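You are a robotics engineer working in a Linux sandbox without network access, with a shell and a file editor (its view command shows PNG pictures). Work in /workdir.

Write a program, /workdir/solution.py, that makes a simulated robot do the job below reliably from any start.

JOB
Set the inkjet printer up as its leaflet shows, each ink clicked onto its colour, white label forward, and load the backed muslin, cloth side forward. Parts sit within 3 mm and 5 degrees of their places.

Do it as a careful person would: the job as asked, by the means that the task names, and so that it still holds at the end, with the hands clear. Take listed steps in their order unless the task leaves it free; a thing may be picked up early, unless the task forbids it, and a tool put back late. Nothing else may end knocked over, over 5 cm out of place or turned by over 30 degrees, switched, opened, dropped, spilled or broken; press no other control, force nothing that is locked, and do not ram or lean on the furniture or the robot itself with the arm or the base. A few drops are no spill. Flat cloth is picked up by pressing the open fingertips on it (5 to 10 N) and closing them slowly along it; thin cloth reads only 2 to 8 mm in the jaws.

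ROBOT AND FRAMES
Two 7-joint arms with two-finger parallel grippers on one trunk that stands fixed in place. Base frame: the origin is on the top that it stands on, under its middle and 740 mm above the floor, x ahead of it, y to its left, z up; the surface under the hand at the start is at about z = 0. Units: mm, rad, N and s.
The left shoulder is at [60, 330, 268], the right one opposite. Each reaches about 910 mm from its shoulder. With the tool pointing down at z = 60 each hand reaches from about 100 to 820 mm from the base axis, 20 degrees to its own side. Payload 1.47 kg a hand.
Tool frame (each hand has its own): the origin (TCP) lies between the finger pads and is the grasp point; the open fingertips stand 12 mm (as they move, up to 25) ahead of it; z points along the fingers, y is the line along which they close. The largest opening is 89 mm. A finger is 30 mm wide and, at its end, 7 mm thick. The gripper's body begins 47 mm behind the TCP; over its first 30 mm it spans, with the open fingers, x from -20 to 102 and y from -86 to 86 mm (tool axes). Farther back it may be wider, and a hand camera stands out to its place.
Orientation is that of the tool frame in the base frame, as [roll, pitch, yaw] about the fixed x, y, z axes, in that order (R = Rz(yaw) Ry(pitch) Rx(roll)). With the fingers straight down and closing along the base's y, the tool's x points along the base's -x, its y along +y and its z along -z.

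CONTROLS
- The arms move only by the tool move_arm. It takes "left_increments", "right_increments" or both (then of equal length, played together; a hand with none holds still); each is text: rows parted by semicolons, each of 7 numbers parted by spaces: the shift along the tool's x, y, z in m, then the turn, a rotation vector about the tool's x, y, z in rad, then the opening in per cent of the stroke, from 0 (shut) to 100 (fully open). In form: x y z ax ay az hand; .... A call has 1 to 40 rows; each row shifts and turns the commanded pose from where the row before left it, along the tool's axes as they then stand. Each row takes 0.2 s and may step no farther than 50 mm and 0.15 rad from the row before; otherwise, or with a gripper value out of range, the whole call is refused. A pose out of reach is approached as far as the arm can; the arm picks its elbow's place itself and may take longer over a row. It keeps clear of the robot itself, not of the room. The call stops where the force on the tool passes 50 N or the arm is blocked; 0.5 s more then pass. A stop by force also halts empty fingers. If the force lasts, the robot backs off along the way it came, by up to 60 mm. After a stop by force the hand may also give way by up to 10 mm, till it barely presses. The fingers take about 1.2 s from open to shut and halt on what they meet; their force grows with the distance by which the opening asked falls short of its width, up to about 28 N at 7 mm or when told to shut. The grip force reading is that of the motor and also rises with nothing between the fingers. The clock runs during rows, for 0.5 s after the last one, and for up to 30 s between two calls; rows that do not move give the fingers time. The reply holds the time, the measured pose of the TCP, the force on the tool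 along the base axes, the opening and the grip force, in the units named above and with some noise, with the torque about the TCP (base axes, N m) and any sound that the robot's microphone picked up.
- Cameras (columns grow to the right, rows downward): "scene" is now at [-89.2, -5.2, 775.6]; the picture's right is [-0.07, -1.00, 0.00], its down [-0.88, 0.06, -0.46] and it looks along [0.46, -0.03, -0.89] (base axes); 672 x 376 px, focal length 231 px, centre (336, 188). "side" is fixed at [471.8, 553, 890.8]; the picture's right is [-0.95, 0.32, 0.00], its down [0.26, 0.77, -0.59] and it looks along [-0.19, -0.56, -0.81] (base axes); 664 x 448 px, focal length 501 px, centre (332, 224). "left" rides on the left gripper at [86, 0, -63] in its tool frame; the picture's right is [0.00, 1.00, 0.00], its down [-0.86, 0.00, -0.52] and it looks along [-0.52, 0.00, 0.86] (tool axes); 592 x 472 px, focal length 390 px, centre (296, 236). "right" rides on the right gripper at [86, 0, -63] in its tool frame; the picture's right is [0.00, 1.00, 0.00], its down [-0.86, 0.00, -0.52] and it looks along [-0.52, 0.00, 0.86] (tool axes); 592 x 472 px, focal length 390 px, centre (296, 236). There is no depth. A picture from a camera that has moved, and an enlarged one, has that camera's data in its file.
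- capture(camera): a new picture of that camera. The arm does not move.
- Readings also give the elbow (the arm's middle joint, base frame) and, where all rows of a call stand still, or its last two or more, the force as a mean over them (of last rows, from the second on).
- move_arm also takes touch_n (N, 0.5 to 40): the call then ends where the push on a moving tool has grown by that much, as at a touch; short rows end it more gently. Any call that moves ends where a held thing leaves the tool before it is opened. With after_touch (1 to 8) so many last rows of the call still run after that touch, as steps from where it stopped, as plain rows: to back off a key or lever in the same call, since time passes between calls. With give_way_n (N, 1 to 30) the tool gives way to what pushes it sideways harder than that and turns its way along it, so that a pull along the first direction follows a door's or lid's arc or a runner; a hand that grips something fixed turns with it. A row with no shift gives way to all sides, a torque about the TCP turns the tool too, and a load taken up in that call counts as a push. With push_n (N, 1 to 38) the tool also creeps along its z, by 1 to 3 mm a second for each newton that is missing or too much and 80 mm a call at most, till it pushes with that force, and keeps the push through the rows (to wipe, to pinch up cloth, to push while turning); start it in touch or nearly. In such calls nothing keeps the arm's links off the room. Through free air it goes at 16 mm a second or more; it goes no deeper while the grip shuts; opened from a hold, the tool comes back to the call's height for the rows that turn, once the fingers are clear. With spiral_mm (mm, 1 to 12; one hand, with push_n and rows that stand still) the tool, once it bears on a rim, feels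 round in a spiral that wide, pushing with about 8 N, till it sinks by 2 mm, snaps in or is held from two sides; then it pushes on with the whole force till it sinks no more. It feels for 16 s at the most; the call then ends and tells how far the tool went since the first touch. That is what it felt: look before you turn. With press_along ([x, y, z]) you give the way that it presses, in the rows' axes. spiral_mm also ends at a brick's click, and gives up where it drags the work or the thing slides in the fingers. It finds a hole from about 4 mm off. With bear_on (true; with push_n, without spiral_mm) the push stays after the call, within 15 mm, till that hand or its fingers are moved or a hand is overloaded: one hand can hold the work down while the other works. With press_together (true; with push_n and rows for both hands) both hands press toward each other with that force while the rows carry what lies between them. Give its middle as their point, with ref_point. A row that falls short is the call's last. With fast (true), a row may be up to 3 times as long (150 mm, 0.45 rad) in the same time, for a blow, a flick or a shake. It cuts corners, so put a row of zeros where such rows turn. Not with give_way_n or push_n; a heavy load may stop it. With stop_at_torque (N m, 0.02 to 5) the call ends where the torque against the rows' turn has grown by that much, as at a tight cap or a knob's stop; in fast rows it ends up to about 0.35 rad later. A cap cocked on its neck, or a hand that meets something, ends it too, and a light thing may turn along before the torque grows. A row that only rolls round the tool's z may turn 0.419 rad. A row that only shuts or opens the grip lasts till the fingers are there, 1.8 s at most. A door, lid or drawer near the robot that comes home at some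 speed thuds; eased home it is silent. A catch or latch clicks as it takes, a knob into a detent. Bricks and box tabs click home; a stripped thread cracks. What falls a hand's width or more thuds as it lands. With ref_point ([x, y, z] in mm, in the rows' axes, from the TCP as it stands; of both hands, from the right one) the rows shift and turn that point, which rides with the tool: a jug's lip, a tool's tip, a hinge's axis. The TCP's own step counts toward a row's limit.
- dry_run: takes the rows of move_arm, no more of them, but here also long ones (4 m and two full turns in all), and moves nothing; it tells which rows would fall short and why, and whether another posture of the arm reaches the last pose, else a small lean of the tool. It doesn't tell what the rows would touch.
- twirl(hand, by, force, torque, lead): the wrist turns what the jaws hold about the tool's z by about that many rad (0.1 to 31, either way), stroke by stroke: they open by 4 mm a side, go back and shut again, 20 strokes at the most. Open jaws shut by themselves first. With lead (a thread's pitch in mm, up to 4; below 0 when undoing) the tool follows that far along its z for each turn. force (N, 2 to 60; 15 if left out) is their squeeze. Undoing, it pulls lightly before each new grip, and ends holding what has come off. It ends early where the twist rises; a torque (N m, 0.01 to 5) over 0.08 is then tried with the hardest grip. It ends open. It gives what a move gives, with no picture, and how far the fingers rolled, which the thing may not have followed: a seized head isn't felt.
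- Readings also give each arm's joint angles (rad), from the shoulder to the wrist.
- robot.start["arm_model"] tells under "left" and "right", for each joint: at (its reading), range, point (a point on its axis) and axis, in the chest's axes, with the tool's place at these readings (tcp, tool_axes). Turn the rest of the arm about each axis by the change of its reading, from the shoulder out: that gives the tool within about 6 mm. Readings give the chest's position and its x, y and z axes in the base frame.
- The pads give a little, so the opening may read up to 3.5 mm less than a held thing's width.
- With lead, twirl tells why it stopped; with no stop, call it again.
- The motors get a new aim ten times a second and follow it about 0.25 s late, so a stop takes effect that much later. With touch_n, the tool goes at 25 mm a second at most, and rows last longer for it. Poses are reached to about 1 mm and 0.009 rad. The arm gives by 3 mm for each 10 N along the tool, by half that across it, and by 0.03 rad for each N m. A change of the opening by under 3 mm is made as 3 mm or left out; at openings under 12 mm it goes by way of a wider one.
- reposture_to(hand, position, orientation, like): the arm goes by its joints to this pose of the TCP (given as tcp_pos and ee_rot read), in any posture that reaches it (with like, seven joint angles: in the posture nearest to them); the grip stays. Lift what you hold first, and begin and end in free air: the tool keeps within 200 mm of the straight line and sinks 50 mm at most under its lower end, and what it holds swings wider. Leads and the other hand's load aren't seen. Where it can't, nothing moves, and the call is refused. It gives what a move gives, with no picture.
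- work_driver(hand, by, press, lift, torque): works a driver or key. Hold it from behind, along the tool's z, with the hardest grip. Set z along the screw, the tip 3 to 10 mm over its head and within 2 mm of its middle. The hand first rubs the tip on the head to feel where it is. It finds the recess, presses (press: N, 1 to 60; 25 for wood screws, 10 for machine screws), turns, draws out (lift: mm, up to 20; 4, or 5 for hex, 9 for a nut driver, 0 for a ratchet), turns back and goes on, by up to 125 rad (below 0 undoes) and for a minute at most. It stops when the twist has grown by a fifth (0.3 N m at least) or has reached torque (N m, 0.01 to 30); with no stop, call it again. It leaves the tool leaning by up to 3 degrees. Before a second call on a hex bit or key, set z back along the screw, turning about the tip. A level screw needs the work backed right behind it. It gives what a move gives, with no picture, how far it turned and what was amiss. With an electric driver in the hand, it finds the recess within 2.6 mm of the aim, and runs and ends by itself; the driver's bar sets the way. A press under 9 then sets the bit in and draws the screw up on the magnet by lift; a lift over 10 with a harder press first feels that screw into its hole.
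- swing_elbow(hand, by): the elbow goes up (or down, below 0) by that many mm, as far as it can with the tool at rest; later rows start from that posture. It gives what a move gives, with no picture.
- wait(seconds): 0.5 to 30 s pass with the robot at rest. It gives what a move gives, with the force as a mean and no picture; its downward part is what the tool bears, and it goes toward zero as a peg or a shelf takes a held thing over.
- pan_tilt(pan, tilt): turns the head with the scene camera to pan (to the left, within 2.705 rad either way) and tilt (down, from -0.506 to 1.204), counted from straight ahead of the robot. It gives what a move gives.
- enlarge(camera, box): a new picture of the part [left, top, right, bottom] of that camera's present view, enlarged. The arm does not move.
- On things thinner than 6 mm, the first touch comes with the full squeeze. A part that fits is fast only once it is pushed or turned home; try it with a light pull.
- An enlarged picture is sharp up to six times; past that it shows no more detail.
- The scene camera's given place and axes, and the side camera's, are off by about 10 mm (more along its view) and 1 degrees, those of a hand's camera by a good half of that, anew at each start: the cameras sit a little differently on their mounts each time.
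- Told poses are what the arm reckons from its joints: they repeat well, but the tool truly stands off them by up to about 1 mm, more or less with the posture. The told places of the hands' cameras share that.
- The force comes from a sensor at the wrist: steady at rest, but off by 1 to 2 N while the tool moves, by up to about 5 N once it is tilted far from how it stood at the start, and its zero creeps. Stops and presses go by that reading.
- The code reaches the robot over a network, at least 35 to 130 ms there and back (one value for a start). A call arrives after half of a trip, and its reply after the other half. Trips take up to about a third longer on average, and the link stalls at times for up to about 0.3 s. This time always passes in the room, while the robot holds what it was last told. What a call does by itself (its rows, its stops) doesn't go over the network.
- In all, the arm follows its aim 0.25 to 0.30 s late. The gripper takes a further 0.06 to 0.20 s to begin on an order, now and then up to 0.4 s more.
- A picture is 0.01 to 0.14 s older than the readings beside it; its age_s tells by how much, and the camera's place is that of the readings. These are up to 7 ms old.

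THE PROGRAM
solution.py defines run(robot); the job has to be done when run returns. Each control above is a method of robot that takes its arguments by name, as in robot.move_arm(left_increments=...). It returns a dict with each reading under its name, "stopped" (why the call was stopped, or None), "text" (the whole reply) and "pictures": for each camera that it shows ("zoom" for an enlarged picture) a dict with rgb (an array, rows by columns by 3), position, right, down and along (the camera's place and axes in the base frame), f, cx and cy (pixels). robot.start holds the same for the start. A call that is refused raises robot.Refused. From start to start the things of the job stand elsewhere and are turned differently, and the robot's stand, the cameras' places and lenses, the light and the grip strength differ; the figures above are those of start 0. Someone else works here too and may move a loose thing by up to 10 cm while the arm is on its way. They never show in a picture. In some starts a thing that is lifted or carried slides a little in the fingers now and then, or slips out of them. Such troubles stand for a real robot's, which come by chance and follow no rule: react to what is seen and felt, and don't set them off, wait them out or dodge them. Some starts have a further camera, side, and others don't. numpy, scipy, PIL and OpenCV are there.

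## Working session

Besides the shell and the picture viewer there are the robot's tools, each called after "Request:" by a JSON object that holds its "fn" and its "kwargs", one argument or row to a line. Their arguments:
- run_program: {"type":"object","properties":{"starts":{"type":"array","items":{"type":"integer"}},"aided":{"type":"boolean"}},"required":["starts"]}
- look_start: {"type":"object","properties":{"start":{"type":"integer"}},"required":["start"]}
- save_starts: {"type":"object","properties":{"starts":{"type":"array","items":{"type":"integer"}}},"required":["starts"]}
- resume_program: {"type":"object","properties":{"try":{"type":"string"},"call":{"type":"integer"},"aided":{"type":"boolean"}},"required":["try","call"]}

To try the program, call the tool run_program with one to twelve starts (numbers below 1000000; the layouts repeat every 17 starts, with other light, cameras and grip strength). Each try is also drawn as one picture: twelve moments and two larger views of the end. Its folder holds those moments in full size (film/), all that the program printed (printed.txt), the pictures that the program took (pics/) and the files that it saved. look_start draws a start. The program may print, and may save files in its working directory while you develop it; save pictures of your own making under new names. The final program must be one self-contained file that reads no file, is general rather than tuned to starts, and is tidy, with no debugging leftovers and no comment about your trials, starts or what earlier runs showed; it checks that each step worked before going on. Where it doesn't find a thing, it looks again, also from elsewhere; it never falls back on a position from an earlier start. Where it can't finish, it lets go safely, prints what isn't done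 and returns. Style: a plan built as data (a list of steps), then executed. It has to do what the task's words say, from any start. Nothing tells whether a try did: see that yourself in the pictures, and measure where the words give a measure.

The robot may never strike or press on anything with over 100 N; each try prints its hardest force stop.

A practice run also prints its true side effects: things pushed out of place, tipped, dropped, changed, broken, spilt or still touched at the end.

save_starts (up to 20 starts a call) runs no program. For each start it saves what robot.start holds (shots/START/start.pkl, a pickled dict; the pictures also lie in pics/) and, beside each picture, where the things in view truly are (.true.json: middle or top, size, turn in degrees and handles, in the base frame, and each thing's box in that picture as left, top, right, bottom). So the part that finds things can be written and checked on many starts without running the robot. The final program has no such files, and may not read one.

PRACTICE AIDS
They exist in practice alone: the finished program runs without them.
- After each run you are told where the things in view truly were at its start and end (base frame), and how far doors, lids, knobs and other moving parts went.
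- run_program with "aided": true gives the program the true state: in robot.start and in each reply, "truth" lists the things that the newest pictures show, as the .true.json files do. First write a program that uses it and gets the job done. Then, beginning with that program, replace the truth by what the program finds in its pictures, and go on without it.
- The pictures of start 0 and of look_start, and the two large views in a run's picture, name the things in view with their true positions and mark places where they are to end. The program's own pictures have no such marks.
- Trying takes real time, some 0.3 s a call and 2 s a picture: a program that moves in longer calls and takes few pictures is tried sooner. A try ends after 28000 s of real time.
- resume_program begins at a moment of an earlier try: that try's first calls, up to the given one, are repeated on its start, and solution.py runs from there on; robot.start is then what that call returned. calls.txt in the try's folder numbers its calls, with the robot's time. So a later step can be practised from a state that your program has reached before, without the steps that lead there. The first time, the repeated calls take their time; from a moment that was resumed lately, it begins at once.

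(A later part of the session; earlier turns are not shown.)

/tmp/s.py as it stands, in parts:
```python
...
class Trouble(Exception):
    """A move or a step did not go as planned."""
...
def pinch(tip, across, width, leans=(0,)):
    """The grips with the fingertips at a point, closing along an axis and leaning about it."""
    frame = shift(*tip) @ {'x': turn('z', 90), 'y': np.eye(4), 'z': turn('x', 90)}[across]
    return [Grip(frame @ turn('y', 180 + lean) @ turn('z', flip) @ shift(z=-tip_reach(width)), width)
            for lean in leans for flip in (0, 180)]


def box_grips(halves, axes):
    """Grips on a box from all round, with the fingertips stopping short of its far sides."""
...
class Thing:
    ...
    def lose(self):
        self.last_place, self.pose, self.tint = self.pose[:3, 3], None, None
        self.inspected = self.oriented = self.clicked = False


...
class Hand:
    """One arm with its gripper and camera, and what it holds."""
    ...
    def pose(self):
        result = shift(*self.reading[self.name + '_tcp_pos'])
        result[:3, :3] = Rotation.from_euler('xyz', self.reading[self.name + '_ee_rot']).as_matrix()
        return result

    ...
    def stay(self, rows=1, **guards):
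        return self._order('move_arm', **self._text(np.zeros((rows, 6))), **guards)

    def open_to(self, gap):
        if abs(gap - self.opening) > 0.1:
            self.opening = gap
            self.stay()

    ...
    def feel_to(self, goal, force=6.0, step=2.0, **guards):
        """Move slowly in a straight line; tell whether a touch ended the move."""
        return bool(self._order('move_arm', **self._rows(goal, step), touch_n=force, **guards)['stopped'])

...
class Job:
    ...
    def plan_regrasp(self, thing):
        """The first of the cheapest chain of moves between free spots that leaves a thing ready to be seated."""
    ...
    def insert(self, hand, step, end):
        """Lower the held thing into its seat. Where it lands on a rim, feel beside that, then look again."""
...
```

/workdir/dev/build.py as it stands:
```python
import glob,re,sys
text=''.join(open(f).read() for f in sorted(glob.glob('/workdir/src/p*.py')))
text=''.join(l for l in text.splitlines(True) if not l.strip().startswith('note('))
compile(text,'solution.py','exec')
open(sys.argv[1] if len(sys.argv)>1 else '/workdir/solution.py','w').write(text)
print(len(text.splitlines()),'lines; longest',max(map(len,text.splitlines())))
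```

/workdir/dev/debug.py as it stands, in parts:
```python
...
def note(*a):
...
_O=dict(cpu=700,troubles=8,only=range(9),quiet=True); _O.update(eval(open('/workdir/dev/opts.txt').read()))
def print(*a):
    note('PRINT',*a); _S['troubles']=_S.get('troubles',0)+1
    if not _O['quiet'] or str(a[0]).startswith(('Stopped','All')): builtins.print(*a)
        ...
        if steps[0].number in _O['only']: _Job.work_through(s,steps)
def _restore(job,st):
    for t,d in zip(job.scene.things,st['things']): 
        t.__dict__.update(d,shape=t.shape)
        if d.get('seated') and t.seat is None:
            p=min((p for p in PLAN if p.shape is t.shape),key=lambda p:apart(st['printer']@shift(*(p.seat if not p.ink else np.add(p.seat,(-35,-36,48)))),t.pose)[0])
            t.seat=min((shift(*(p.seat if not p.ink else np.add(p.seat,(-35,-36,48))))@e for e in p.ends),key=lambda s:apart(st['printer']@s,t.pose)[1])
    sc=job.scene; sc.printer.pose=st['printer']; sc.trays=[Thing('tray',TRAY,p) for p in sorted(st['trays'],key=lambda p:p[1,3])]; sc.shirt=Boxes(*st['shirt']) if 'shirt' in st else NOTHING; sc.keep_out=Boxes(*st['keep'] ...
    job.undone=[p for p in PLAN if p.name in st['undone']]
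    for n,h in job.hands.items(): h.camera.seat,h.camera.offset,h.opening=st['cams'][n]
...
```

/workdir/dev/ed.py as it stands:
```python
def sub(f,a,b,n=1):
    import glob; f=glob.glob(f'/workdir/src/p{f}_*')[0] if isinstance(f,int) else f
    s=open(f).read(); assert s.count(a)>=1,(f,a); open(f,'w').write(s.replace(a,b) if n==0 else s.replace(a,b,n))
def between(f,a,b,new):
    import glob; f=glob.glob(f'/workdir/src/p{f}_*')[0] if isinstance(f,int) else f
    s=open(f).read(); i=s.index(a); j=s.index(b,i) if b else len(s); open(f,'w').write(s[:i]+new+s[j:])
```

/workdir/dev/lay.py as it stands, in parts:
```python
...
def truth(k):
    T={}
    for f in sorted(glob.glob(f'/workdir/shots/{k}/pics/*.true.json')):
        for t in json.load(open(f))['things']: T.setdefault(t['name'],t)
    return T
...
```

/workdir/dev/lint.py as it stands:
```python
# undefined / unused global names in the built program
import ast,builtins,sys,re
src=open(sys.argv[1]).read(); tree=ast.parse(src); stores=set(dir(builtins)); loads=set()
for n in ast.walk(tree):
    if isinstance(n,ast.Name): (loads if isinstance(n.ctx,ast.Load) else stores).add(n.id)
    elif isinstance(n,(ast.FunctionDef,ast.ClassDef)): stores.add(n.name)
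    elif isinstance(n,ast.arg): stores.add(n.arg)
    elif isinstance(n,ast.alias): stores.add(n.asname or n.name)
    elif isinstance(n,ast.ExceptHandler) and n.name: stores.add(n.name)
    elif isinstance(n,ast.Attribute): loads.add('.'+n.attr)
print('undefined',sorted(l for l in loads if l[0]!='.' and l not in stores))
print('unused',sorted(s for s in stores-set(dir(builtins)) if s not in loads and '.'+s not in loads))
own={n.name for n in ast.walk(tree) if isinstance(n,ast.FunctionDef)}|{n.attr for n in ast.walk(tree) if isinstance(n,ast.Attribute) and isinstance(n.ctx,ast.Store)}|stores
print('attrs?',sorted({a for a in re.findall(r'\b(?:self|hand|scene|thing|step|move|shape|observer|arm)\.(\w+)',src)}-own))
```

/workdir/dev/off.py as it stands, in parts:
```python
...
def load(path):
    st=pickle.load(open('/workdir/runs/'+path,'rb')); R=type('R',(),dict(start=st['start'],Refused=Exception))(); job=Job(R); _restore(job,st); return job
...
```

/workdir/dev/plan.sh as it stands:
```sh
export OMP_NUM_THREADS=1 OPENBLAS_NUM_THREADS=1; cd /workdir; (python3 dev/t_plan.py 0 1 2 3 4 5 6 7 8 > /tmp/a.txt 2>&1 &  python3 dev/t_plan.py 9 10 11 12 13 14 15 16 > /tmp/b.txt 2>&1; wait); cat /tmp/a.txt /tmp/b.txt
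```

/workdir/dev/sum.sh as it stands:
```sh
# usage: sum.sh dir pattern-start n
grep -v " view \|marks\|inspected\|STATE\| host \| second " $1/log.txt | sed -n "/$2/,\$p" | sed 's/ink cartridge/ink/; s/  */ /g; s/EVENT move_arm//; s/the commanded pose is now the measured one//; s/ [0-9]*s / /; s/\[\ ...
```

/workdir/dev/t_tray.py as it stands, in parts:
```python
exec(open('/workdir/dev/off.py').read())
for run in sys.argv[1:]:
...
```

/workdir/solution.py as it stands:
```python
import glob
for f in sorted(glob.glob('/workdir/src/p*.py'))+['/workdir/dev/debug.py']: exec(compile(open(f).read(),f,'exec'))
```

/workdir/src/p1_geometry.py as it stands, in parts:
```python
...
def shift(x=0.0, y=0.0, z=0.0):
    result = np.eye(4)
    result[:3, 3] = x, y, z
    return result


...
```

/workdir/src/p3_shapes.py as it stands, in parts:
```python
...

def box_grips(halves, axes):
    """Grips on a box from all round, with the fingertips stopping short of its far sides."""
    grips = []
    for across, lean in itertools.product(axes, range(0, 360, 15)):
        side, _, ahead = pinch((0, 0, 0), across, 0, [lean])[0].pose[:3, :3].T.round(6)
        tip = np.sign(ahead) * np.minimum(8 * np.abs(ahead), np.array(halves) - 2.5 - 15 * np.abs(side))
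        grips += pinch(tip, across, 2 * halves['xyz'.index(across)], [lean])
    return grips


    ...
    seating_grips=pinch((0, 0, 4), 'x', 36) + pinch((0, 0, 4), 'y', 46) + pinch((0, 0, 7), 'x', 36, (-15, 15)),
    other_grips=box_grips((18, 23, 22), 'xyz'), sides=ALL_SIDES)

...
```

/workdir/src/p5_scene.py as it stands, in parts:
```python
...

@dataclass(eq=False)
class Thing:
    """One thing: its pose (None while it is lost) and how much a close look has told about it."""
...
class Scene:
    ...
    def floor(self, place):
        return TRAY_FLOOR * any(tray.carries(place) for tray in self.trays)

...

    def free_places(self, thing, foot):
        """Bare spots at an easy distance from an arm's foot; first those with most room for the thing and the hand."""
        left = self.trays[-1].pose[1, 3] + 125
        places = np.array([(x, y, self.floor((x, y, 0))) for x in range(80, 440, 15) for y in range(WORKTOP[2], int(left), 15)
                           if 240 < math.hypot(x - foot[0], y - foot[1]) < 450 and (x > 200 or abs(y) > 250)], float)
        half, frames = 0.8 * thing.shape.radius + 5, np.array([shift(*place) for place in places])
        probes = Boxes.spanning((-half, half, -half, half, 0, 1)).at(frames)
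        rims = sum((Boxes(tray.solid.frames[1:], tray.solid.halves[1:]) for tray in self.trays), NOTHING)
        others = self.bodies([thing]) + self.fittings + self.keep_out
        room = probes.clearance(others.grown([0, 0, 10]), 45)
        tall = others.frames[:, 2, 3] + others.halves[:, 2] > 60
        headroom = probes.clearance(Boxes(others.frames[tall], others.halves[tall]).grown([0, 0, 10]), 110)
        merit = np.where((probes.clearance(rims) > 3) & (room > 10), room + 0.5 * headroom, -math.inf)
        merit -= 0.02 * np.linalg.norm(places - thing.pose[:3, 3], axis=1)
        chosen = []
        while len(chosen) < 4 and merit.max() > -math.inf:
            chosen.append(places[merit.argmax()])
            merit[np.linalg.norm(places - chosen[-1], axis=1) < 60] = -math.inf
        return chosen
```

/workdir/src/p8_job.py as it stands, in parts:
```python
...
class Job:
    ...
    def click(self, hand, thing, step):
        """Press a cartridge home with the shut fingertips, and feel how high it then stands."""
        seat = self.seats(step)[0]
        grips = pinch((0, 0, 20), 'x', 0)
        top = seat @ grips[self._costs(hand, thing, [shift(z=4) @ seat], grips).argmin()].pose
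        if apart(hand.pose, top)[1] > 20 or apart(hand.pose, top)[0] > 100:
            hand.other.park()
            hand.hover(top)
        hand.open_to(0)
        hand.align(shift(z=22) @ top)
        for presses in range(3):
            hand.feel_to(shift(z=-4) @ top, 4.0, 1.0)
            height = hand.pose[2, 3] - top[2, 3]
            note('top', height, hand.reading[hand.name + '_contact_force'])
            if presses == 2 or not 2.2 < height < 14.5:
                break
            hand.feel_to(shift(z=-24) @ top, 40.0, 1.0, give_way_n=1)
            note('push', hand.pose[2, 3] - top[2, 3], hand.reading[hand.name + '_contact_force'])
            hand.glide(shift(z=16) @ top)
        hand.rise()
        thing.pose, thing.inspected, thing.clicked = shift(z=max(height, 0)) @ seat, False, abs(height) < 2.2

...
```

```bash
cd /workdir && for s in 17 38 44; do for n in $(grep "slipped" runs/034_start$s/log.txt | cut -d' ' -f1); do echo "$s $(grep "^$n .*PRINT" runs/034_start$s/log.txt | cut -d' ' -f4-6)"; awk -v n=$n '$1>=n-1 && $1<=n' runs/034_start$s/moves.txt | sed 's/ q\[[^]]*\]//; s/\] \[[^]]*\] F/] F/; s/the commanded.*//' | cut -c1-170; done; done; grep -h "EVENT" runs/034_start42/log.txt | cut -c1-200; grep -B4 -A2 "EVENT.*50\|EVENT.*force" runs/034_start42/log.txt | cut -c1-140 | head -12
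```

```text
17 feed roller: the
205 move r 5r [ 0. 0.1 -70. ] [0. 0. 0.] g0 -> [437.2, -331.7, 111.7] F[0.7, -0.5, 0.2] gap17.0
206 move r 2r [ 0.4 -0.9 -40.7] [0. 0. 0.] g0 -> [437.1, -331.6, 115.6] F[0.2, -0.2, 0.1] gap0.0 stopped in row 1 (right hand): the held thing left the tool;
38 yellow ink: the
918 move r 3r [ -0.4 0.1 -99.7] [-0. -0. 0.] g0 -> [155.0, -610.9, 227.5] F[0.0, -0.6, -0.4] gap14.5
919 repo r [ 394.7 -390.3 208.2] -> [383.9, -421.1, 210.3] F[-0.4, 1.2, -0.2] gap0.0 stopped (right hand): the held thing left the tool; the comm
38 red ink: the
1146 repo r [ 386.3 -392.9 206. ] -> [386.4, -392.8, 206.5] F[-0.5, -0.7, -0.6] gap14.5
1147 repo r [299.8 -51. 179.6] -> [397.9, -339.1, 202.7] F[-0.5, -1.9, 0.5] gap0.0 stopped (right hand): the held thing left the tool; the comm
44 yellow ink: the
758 move r 5r [-35.1 0.2 -60.6] [0. 0. 0.] g0 -> [202.3, -242.0, 106.5] F[-0.5, -0.2, 0.2] gap40.0
759 repo r [ 282.1 -215.9 106.8] -> [276.7, -218.6, 108.0] F[-0.5, 0.3, 0.6] gap13.3 stopped (right hand): the held thing left the tool; the comm
44 sheet support: the
1166 move l 2r [0. 0. 0.] [0. 0. 0.] g0 -> [390.0, 267.4, 116.6] F[-0.1, -0.7, -1.4] gap4.0
1167 move l 5r [-35. 0.1 -60.6] [0. 0. 0.] g0 -> [389.4, 267.9, 178.2] F[-0.4, -0.7, -1.7] gap0.0 stopped in row 5 (left hand): the held thing left the tool;
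470 740s EVENT move_arm stopped in row 25 (right hand): the force on the tool passed its limit at 50 N (the readings are from after the stop); the commanded pose is now the measured one snap
533 836s EVENT move_arm stopped in row 29 (left hand): the force on the tool changed by as much as was asked; the commanded pose now lies on the row's line, as far along as the tool got snap
661 1028s EVENT move_arm None snap
782 1211s EVENT move_arm None snap
977 1503s EVENT move_arm None snap
1098 1684s EVENT move_arm None snap
453 710s insert (0, 1) 1.92 [-0.8 1.1 12.9|-0.1 0.0 -0.0] [-0.5, 0.1, 0.9]
458 716s insert (0, 0) 2.02 [-0.1 0.1 13.0|0.0 0.1 0.0] [-0.4, 0.4, 3.0]
459 719s wedge -5.48 [-2.1, -6.1, 16.0] None
469 734s top 5.77 [-0.9, -0.9, 1.1]
470 740s EVENT move_arm stopped in row 25 (right hand): the force on the tool passed its limit at 50 N (the readings are from after the stop
470 740s push 0.57 [-1.0, -0.6, 1.6]
472 745s top 0.37 [-0.7, -0.3, 1.1]
--
516 806s insert (-1, 0) 2.48 [-0.3 0.0 13.5|-0.2 0.2 0.1] [-0.4, -0.8, 0.4]
521 812s insert (1, 0) 0.98 [0.9 -0.1 12.0|0.2 -0.0 -0.1] [-0.2, -0.1, 0.2]
522 815s wedge -6.32 [-5.6, 5.2, 15.8] None
532 830s top 4.17 [-0.4, 0.1, 0.8]
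```

```bash
cd /workdir && for p in "42 1129" "45 1219" "49 1072" "49 1119"; do set -- $p; echo "== $p"; awk -v n=$2 '$1>=n-22 && $1<=n' runs/034_start$1/log.txt | grep "plan \|REFUSED\|refused\|hover" | tail -3 | cut -c1-190;  awk -v n=$2 '$1>=n-6 && $1<=n' runs/034_start$1/moves.txt | sed 's/ F\[[^]]*\]//; s/  */ /g' | cut -c1-190 | tail -3; done; sh dev/sum.sh runs/034_start42 "advance waste" 9 150;  sh dev/sum.sh runs/034_start43 "advance print" 9 150
```

```text
== 42 1129
1116 1712s plan plan_seating right 0.47 (226.4,414.0,38.9|90/168) (253.4,105.7,124.2|90/168) BARRED
1118 1712s plan plan_seating right 1.35 (226.4,410.7,39.9|-90/160) (253.3,119.4,125.2|90/160) 
1124 1723s hover cover (228.6,418.8,15.4|-90/0) 0.68 o134 right [-0. 0.34 -0.94] ~printe[ 1.59 -1.2 -0.56]
1126 move r 1r [ 0.4 0.1 -0.1] [ 0. -0. 0.] g25 -> [228.1, 410.3, 109.3] [-3.142, 0.348, -1.581] gap22.0 q[ 1.13 0.95 0.34 1.12 -0.26 0.78 3.02]
1127 move r 1r [-0.2 -0.4 -0.5] [-0. -0. -0.] g25 -> [228.2, 410.1, 110.0] [-3.138, 0.352, -1.572] gap22.0 q[ 1.13 0.95 0.34 1.13 -0.26 0.77 3.01]
1128 move r 1r [-0.1 -0.3 0.2] [-0. 0. 0.] g25 -> [228.2, 410.4, 109.8] [-3.138, 0.351, -1.574] gap22.0 q[ 1.13 0.95 0.34 1.12 -0.26 0.77 3.01]
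== 45 1219
1207 1736s plan plan_regrasp left 9.42 (245.2,-428.6,29.4|96/165) (428.5,108.0,29.4|-30/165) 
1214 1747s hover ink cartridge (246.9,-432.5,7.0|-156/90) 0.51 o152 left [ 0.02 -0.26 -0.97] ~yellow[ 0.88 0.53 -0. ]
1216 move l 1r [ 0.3 -0.2 -1.8] [-0. 0. -0.] g54 -> [245.8, -428.9, 100.0] [3.137, 0.258, 1.676] gap48.2 q[ 1.34 1.23 -0.06 0.55 0.1 1.1 2.97]
1217 move l 1r [0.6 0.7 0.5] [ 0. -0. -0.] g54 -> [246.7, -428.1, 99.9] [-3.14, 0.265, 1.679] gap48.2 q[ 1.34 1.2 -0.06 0.61 0.11 1.07 2.96]
1218 move l 1r [-0.1 -0.3 0.5] [-0. 0. 0.] g54 -> [246.6, -427.8, 98.6] [-3.14, 0.265, 1.677] gap48.2 q[ 1.34 1.2 -0.06 0.61 0.11 1.07 2.96]
== 49 1072
1056 1529s plan plan_seating right 0.00 (228.4,269.7,36.9|90/180) (275.7,-37.9,122.2|-92/180) 
1060 1536s hover cover (228.5,270.6,15.5|-90/0) 0.76 o131 right [ 0. 0. -1.] ~printe[ 1.48 0.55 -0.52]
1070 move r 3r [ -0.3 -0.8 -100.1] [-0. -0. -0.] g0 -> [226.4, 269.2, 195.9] [3.142, 0.0, 1.571] gap13.9 q[ 1.29 0.55 0.01 1.38 -0.01 1.21 -0.27]
1071 move r 1r [ 0.4 0.9 -11.1] [-0. 0. -0.] g0 -> [226.8, 269.7, 196.3] [3.142, -0.002, 1.571] gap13.9 q[ 1.29 0.55 0.01 1.38 -0.01 1.21 -0.27]
1072 move r 1r [ -0. 0.5 -10.7] [-0. -0. -0.] g0 -> [226.8, 269.7, 196.3] [3.142, -0.002, 1.571] gap13.9 q[ 1.29 0.55 0.01 1.38 -0.01 1.21 -0.27]
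== 49 1119
1118 1617s REFUSED reposture_to it found no way there; nothing moved
1118 1617s refused swing [0.27, -0.12, -0.01, 1.76, -0.0, 1.49, -0.13] [1.3, 0.55, 0.0, 1.34, 0.0, 1.25, -0.27] [ 486.42 -216.48 369.47] [228.84 270.46 206.93]
1119 1617s PRINT cover: the right arm refused a move: it found no way there; nothing moved
1113 repo l [222.7 492.6 400. ] -> [222.2, 492.5, 400.2] [-3.138, -0.002, 0.787] gap88.8 q[-0.76 -0.79 -0.01 2.19 -0.01 1.74 0.02]
1117 move r 1r [0. 0. 0.] [0. 0. 0.] g25 -> [222.7, -492.1, 399.9] [3.142, 0.0, -0.786] gap22.1 q[-0.76 -0.79 -0.01 2.18 -0.01 1.74 0.02]
1118 repo r [ 486.4 -216.5 369.5] -> [485.7, -218.0, 369.4] [3.14, 0.003, 0.389] gap22.1 q[ 0.25 -0.12 0.01 1.77 0. 1.5 -0.13]
250 advance waste pad None 309.11 -28.00 80.21
252 plan plan_seating left 0.00 (298.1,-263.1,55.1|10/180) (234.3,39.4,83.4|91/180) 
256 hover waste pad (298.7,-263.2,28.0|11/0) 0.89 o43 left [ 0. -0. -1.] ~waste [ 0.72 -0.22 0. ]
266 PRINT waste pad: the fingers missed the waste pad
280 stand (269.2,112.5,0.0|-89/0) 0.81 0.90
280 stand (235.2,112.0,0.0|91/0) 0.49 0.77
280 stand (230.4,79.4,0.0|88/0) 0.26 0.76
280 stand (268.2,143.7,0.0|-89/0) 0.54 0.76
280 stand (269.7,81.1,0.0|-89/0) 0.58 0.72
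270 advance print head None 230.27 -31.00 76.63
272 plan plan_seating left 1.09 (385.5,-82.4,42.5|88/180) (312.0,114.9,73.8|11/180) 
276 hover print head (384.2,-101.2,17.1|88/0) 0.82 o51 left [ 0. 0. -1.] ~print [ 0.21 -1.16 0.07]
286 PRINT print head: the fingers missed the print head
299 stand (321.8,153.2,0.0|12/0) 0.68 0.90
299 stand (321.8,153.7,0.0|11/0) 0.77 0.78
299 stand (291.1,147.5,0.0|11/0) 0.56 0.76
299 stand (347.1,186.9,0.0|-168/0) 0.26 0.76
299 stand (361.4,122.4,0.0|-171/0) 0.24 0.72
```

```bash
cd /workdir && cat > /tmp/e.py <<'E'
exec(open('/workdir/dev/ed.py').read())
between(3,"def box_grips(halves, axes):","@dataclass(eq=False)\nclass Shape",'''def box_grips(halves, axes, depths=(8,)):
    """Grips on a box from all round, with the fingertips so far past its middle but short of its far sides."""
    grips = []
    for depth, across, lean in itertools.product(depths, axes, range(0, 360, 15)):
        side, _, ahead = pinch((0, 0, 0), across, 0, [lean])[0].pose[:3, :3].T.round(6)
        tip = np.sign(ahead) * np.minimum(depth * np.abs(ahead), np.array(halves) - 2.5 - 15 * np.abs(side))
        grips += pinch(tip, across, 2 * halves['xyz'.index(across)], [lean])
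    return grips


''')
sub(3,"box_grips((18, 23, 22), 'xyz')","box_grips((18, 23, 22), 'xyz', (8, -2))")
between(5,"    def free_places(self, thing, foot):","        half, frames =",'''    def free_places(self, thing, foot):
        """Bare spots for an arm: first those at an easy distance from its foot, with most room for thing and hand."""
        spots = itertools.product(range(20, 440, 15), range(WORKTOP[2], int(self.trays[-1].pose[1, 3]) + 125, 15))
        places = np.array([(x, y, self.floor((x, y, 0))) for x, y in spots
                           if math.dist((x, y), foot[:2]) < 560 and math.dist((x, abs(y)), abs(foot[:2])) > 190], float)
        (x, y, _), reach = places.T, np.linalg.norm(places - foot, axis=1)
        awkward = np.maximum(0, [240 - reach, reach - 450, 80 - x, np.minimum(200 - x, 250 - abs(y))]).sum(0)
''')
sub(5,"merit -= 0.02 * np.linalg.norm(places - thing.pose[:3, 3], axis=1)","merit -= 1.5 * awkward + 0.02 * np.linalg.norm(places - thing.pose[:3, 3], axis=1)")
sub(8,"hand.feel_to(shift(z=-24) @ top, 40.0, 1.0, give_way_n=1)","hand.feel_to(shift(z=-24) @ top, 33.0 + 7 * presses, 1.0, give_way_n=1)")
E
python3 /tmp/e.py; cat > /tmp/m.py <<'E'
exec(open('/workdir/dev/off.py').read())
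np.set_printoptions(suppress=True,precision=2,linewidth=200)
for st in sys.argv[1:]:
    job=load(st); t=job.scene.things[1]; t0=time.time()
    for h in job.hands.values(): print(h.name,[p[:2].tolist() for p in job.scene.free_places(t,h.arm.foot)])
    for k in range(5):
        m=job.plan_regrasp(t)
        if not m: break
        T=t.pose@m.grip.pose; print(m.hand.name,PAD.grips.index(m.grip),m.grip.width,round(m.cost,1),T[:3,2],T[:3,0],m.goal[:3,3],m.goal[2,:3],round(time.time()-t0)); job.setbacks.append((m.hand,T,math.inf))
E
python3 /tmp/m.py 034_start17/state273.pkl 034_start24/state228.pkl 2>&1 | sed 's/  */ /g'; sh dev/plan.sh | sed 's/  */ /g'
```

```text
right [[110.0, -565.0], [155.0, -610.0], [95.0, -625.0], [170.0, -550.0]]
left [[155.0, 125.0], [110.0, -115.0], [110.0, -55.0], [110.0, 5.0]]
right 196 36 4.1 [-0.23 0.45 -0.87] [ 0.39 -0.77 -0.5 ] [ 170. -550. 22.] [0. 0. 1.] 2
right 194 36 5.6 [-0.32 0.63 -0.71] [ 0.32 -0.63 -0.71] [ 95. -625. 22.] [0. 0. 1.] 4
right 204 46 8.5 [-0.45 -0.23 -0.87] [-0.77 -0.39 0.5 ] [ 110. -565. 22.] [0. 0. 1.] 5
right 206 46 8.9 [-0.63 -0.32 -0.71] [-0.63 -0.32 0.71] [ 95. -625. 22.] [0. 0. 1.] 7
right [[170.0, -115.0], [170.0, -55.0], [170.0, -175.0], [185.0, -475.0]]
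left [[110.0, 575.0], [50.0, 575.0], [125.0, 515.0], [170.0, -100.0]]
right 206 46 6.0 [-0.05 -0.71 -0.71] [-0.05 -0.71 0.71] [170. -55. 22.] [0. 0. 1.] 2
right 205 46 8.3 [-0.03 -0.5 -0.87] [ 0.06 0.86 -0.5 ] [170. -55. 22.] [0. 0. 1.] 3
right 204 46 8.4 [-0.03 -0.5 -0.87] [-0.06 -0.86 0.5 ] [ 170. -115. 22.] [0. 0. 1.] 5
right 208 46 8.6 [-0.06 -0.86 -0.5 ] [-0.03 -0.5 0.87] [170. -55. 22.] [0. 0. 1.] 7
left 208 46 6.8 [-0.06 -0.86 -0.5 ] [-0.03 -0.5 0.87] [ 170. -100. 22.] [0. 0. 1.] 8
0: feed:R3 wast:r4>R1 prin:L1 blac:L0 grey:L0 blue:r5>L0 pink:r14>r5>L0 yell:R1 red :r10>r6>L0 cove:R0 shee:L1 musl:R0 16s
1: feed:R3 wast:L0 prin:R1 blac:R0 grey:l9>r12>r9>L1 blue:R0 pink:r9>r5>R0 yell:r5>R0 red :r9>r5>R0 cove:L0 shee:L1 musl:L0 21s
2: feed:R3 wast:R0 prin:L1 blac:L0 grey:r14>r6>R1 blue:L0 pink:R2 yell:r10>r5>R0 red :r9>r5>L0 cove:R0 shee:L1 musl:L0 18s
3: feed:L3 wast:L0 prin:R1 blac:R0 grey:r5>R1 blue:r9>R0 pink:r7>R0 yell:dragl2>r9>r6>R0 red :r5>R0 cove:L0 shee:L1 musl:L0 11s
4: feed:R3 wast:R0 prin:L1 blac:r11>r7>R1 grey:r9>R1 blue:L0 pink:r6>R1 yell:r10>r6>R0 red :r7>R1 cove:R0 shee:L1 musl:L0 14s
5: feed:L3 wast:L1 prin:L1 blac:r8>r5>L0 grey:L4 blue:r9>r5>L0 pink:r6>L0 yell:r9>r5>L0 red :r10>r5>R0 cove:R0 shee:L1 musl:L0 21s
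6: feed:R3 wast:R2 prin:R2 blac:r3>L0 grey:r4>L0 blue:r9>r5>R1 pink:r7>R1 yell:r5>R1 red :r9>r6>R2 cove:L0 shee:R1 musl:R0 16s
7: feed:R3 wast:L2 prin:R3 blac:r7>L0 grey:r10>r5>L0 blue:L0 pink:r5>L0 yell:r8>r5>R0 red :l11>r5>R0 cove:L1 shee:L1 musl:L0 19s
8: feed:L3 wast:L0 prin:R1 blac:R0 grey:l9>l5>R0 blue:L1 pink:r11>r7>R0 yell:r11>L0 red :r10>r5>R0 cove:R0 shee:L1 musl:L0 17s
9: feed:R3 wast:L0 prin:L1 blac:L0 grey:r10>r5>L0 blue:r6>L0 pink:r12>r5>L0 yell:r6>L0 red :r6>L0 cove:R1 shee:L1 musl:L0 13s
10: feed:L3 wast:R1 prin:L1 blac:L0 grey:r13>L0 blue:L0 pink:r10>r6>L0 yell:r11>r7>L0 red :l13>r12>r7>L0 cove:R0 shee:L1 musl:L0 28s
11: feed:L3 wast:R5 prin:L1 blac:l7>l4>R0 grey:r7>L0 blue:r7>L0 yell:dragl4>l9>l4>L0 red :r10>r6>L0 cove:R0 shee:L1 musl:L0 19s
12: feed:R3 wast:L0 prin:L1 blac:L0 grey:r17>r8>R0 blue:L0 pink:r12>r6>R1 yell:r7>L0 red :r10>r5>R0 cove:R0 shee:L1 musl:R0 20s
13: feed:R3 wast:R1 prin:R1 blac:r9>r5>L0 grey:r9>r5>R0 blue:r9>r6>R0 pink:r6>R0 yell:r10>r6>R0 red :r11>r6>R0 cove:R0 shee:L1 musl:R0 30s
14: feed:R3 wast:R0 prin:L1 blac:L0 grey:r10>R0 blue:r6>R0 pink:r10>r6>R2 yell:r6>R1 red :r17>r6>L0 cove:R0 shee:L1 musl:L0 19s
15: feed:R3 wast:R1 prin:L1 blac:L0 grey:r4>R1 blue:r12>r7>L0 pink:r13>r6>R0 yell:r12>r7>L0 red :dragr3>r10>r7>L0 cove:R0 shee:L1 musl:L0 27s
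16: feed:R3 wast:R0 prin:L1 blac:r9>r6>R0 grey:r17>r7>R0 blue:L0 pink:r5>R0 yell:r11>r6>R0 red :r5>L0 cove:R0 shee:L1 musl:L0 19s
```

```bash
cd /workdir && python3 - <<'E'
import sys; sys.path.insert(0,'/workdir/dev'); from lay import truth
for k in (7,24):
    try: T=truth(k); print(k,{n[:9]:[round(v) for v in t['centre']] for n,t in T.items() if 'pad' in n or 'inkjet' in n or 'grey' in n or 'red' in n})
    except Exception as e: print(k,e)
E
ls shots; grep -n "truth" dev/lay.py | head; sed -n 1,12p dev/lay.py
```

```text
7 {'inkjet pr': [311, 148, 48], 'waste ink': [202, -295, 22], 'grey ink ': [77, -183, 7], 'red ink c': [88, -54, 7]}
24 {}
0
1
10
11
12
13
14
15
16
2
23
28
3
4
5
6
7
8
9
2:def truth(k):
9:    T=truth(k); s=f'{k:2d} '
import json,glob,sys
def truth(k):
    T={}
    for f in sorted(glob.glob(f'/workdir/shots/{k}/pics/*.true.json')):
        for t in json.load(open(f))['things']: T.setdefault(t['name'],t)
    return T
if __name__=='__main__':
  for k in range(17):
    T=truth(k); s=f'{k:2d} '
    for n,t in T.items():
        nm=n.replace(' ink cartridge','').replace('inkjet ','').replace('printer cover','cover').replace('backed muslin ','').replace('sheet support','supp').replace('waste ink ','').replace('print head','head').replace('feed ','').replace('green t-','')
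        c=t['centre']; s+=f"{nm}({c[0]:.0f},{c[1]:.0f},{c[2]:.0f}"+(f"|{t['yaw']:.0f}"+(f"/{t['tilt']}" if t['tilt']>3 else '') if 'yaw' in t else '')+') '
```

```bash
cd /workdir && cat > /tmp/e.py <<'E'
exec(open('/workdir/dev/ed.py').read())
sub('/workdir/dev/debug.py',"def _restore(job,st):",'''_K=os.getcwd().split('start')[-1].split('_')[0]; _DROPS=dict(_O.get('drops',{}).get(int(_K) if _K.isdigit() else -1,{})); _swing0=Hand._swing
def _swing1(s,a,b):
    if s.held and s.held.name in _DROPS and np.abs(b-a)[:4].max()>0.15:
        f=_DROPS.pop(s.held.name); _swing0(s,a,a+f*(b-a)); t,s.held=s.held,None; note('DROP',t,t.pose); s.open_to(s.grip.width+14); s.stay(3); s.open_to(0); t.lose(); raise Trouble(f'the {t.name} was dropped on purpose')
    _swing0(s,a,b)
Hand._swing=_swing1
def _restore(job,st):''')
E
python3 /tmp/e.py; cat > dev/opts.txt <<'E'
dict(cpu=900,troubles=12,drops={
17:{'muslin sheet':.3},24:{'sheet support':.4},35:{'cover':.5},
37:{'print head':.5,'muslin sheet':.6},39:{'feed roller':.5,'sheet support':.7},47:{'waste pad':.8,'muslin sheet':.9},48:{'print head':.85,'sheet support':.15},
50:{'feed roller':.8,'cover':.2},51:{'print head':.2,'cover':.8},58:{'ink cartridge':.8,'muslin sheet':.12},52:{'feed roller':.2,'cover':.65},62:{'print head':.65,'sheet support':.95}})
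E
python3 dev/build.py /tmp/s.py && python3 dev/lint.py /tmp/s.py && python3 - <<'E'
import os; os.makedirs('/tmp/x_start37',exist_ok=True); os.chdir('/tmp/x_start37'); exec(open('/workdir/solution.py').read()); import builtins; builtins.print(_DROPS)
E
grep -n "getcwd" dev/debug.py | cut -c1-80; grep -h "Stopped\|cwd" runs/03[56]*/log.txt | head -2; ls dev/hook.py
```

```text
1993 lines; longest 152
undefined []
unused ['_', '__add__', '__init__', '__post_init__', 'run']
attrs? []
{'print head': 0.5, 'muslin sheet': 0.6}
57:_K=os.getcwd().split('start')[-1].split('_')[0]; _DROPS=dict(_O.get('drops',{
79:            K=os.getcwd().split('start')[-1].split('_')[0]; path=[p for p in ls: cannot access 'dev/hook.py': No such file or directory
```

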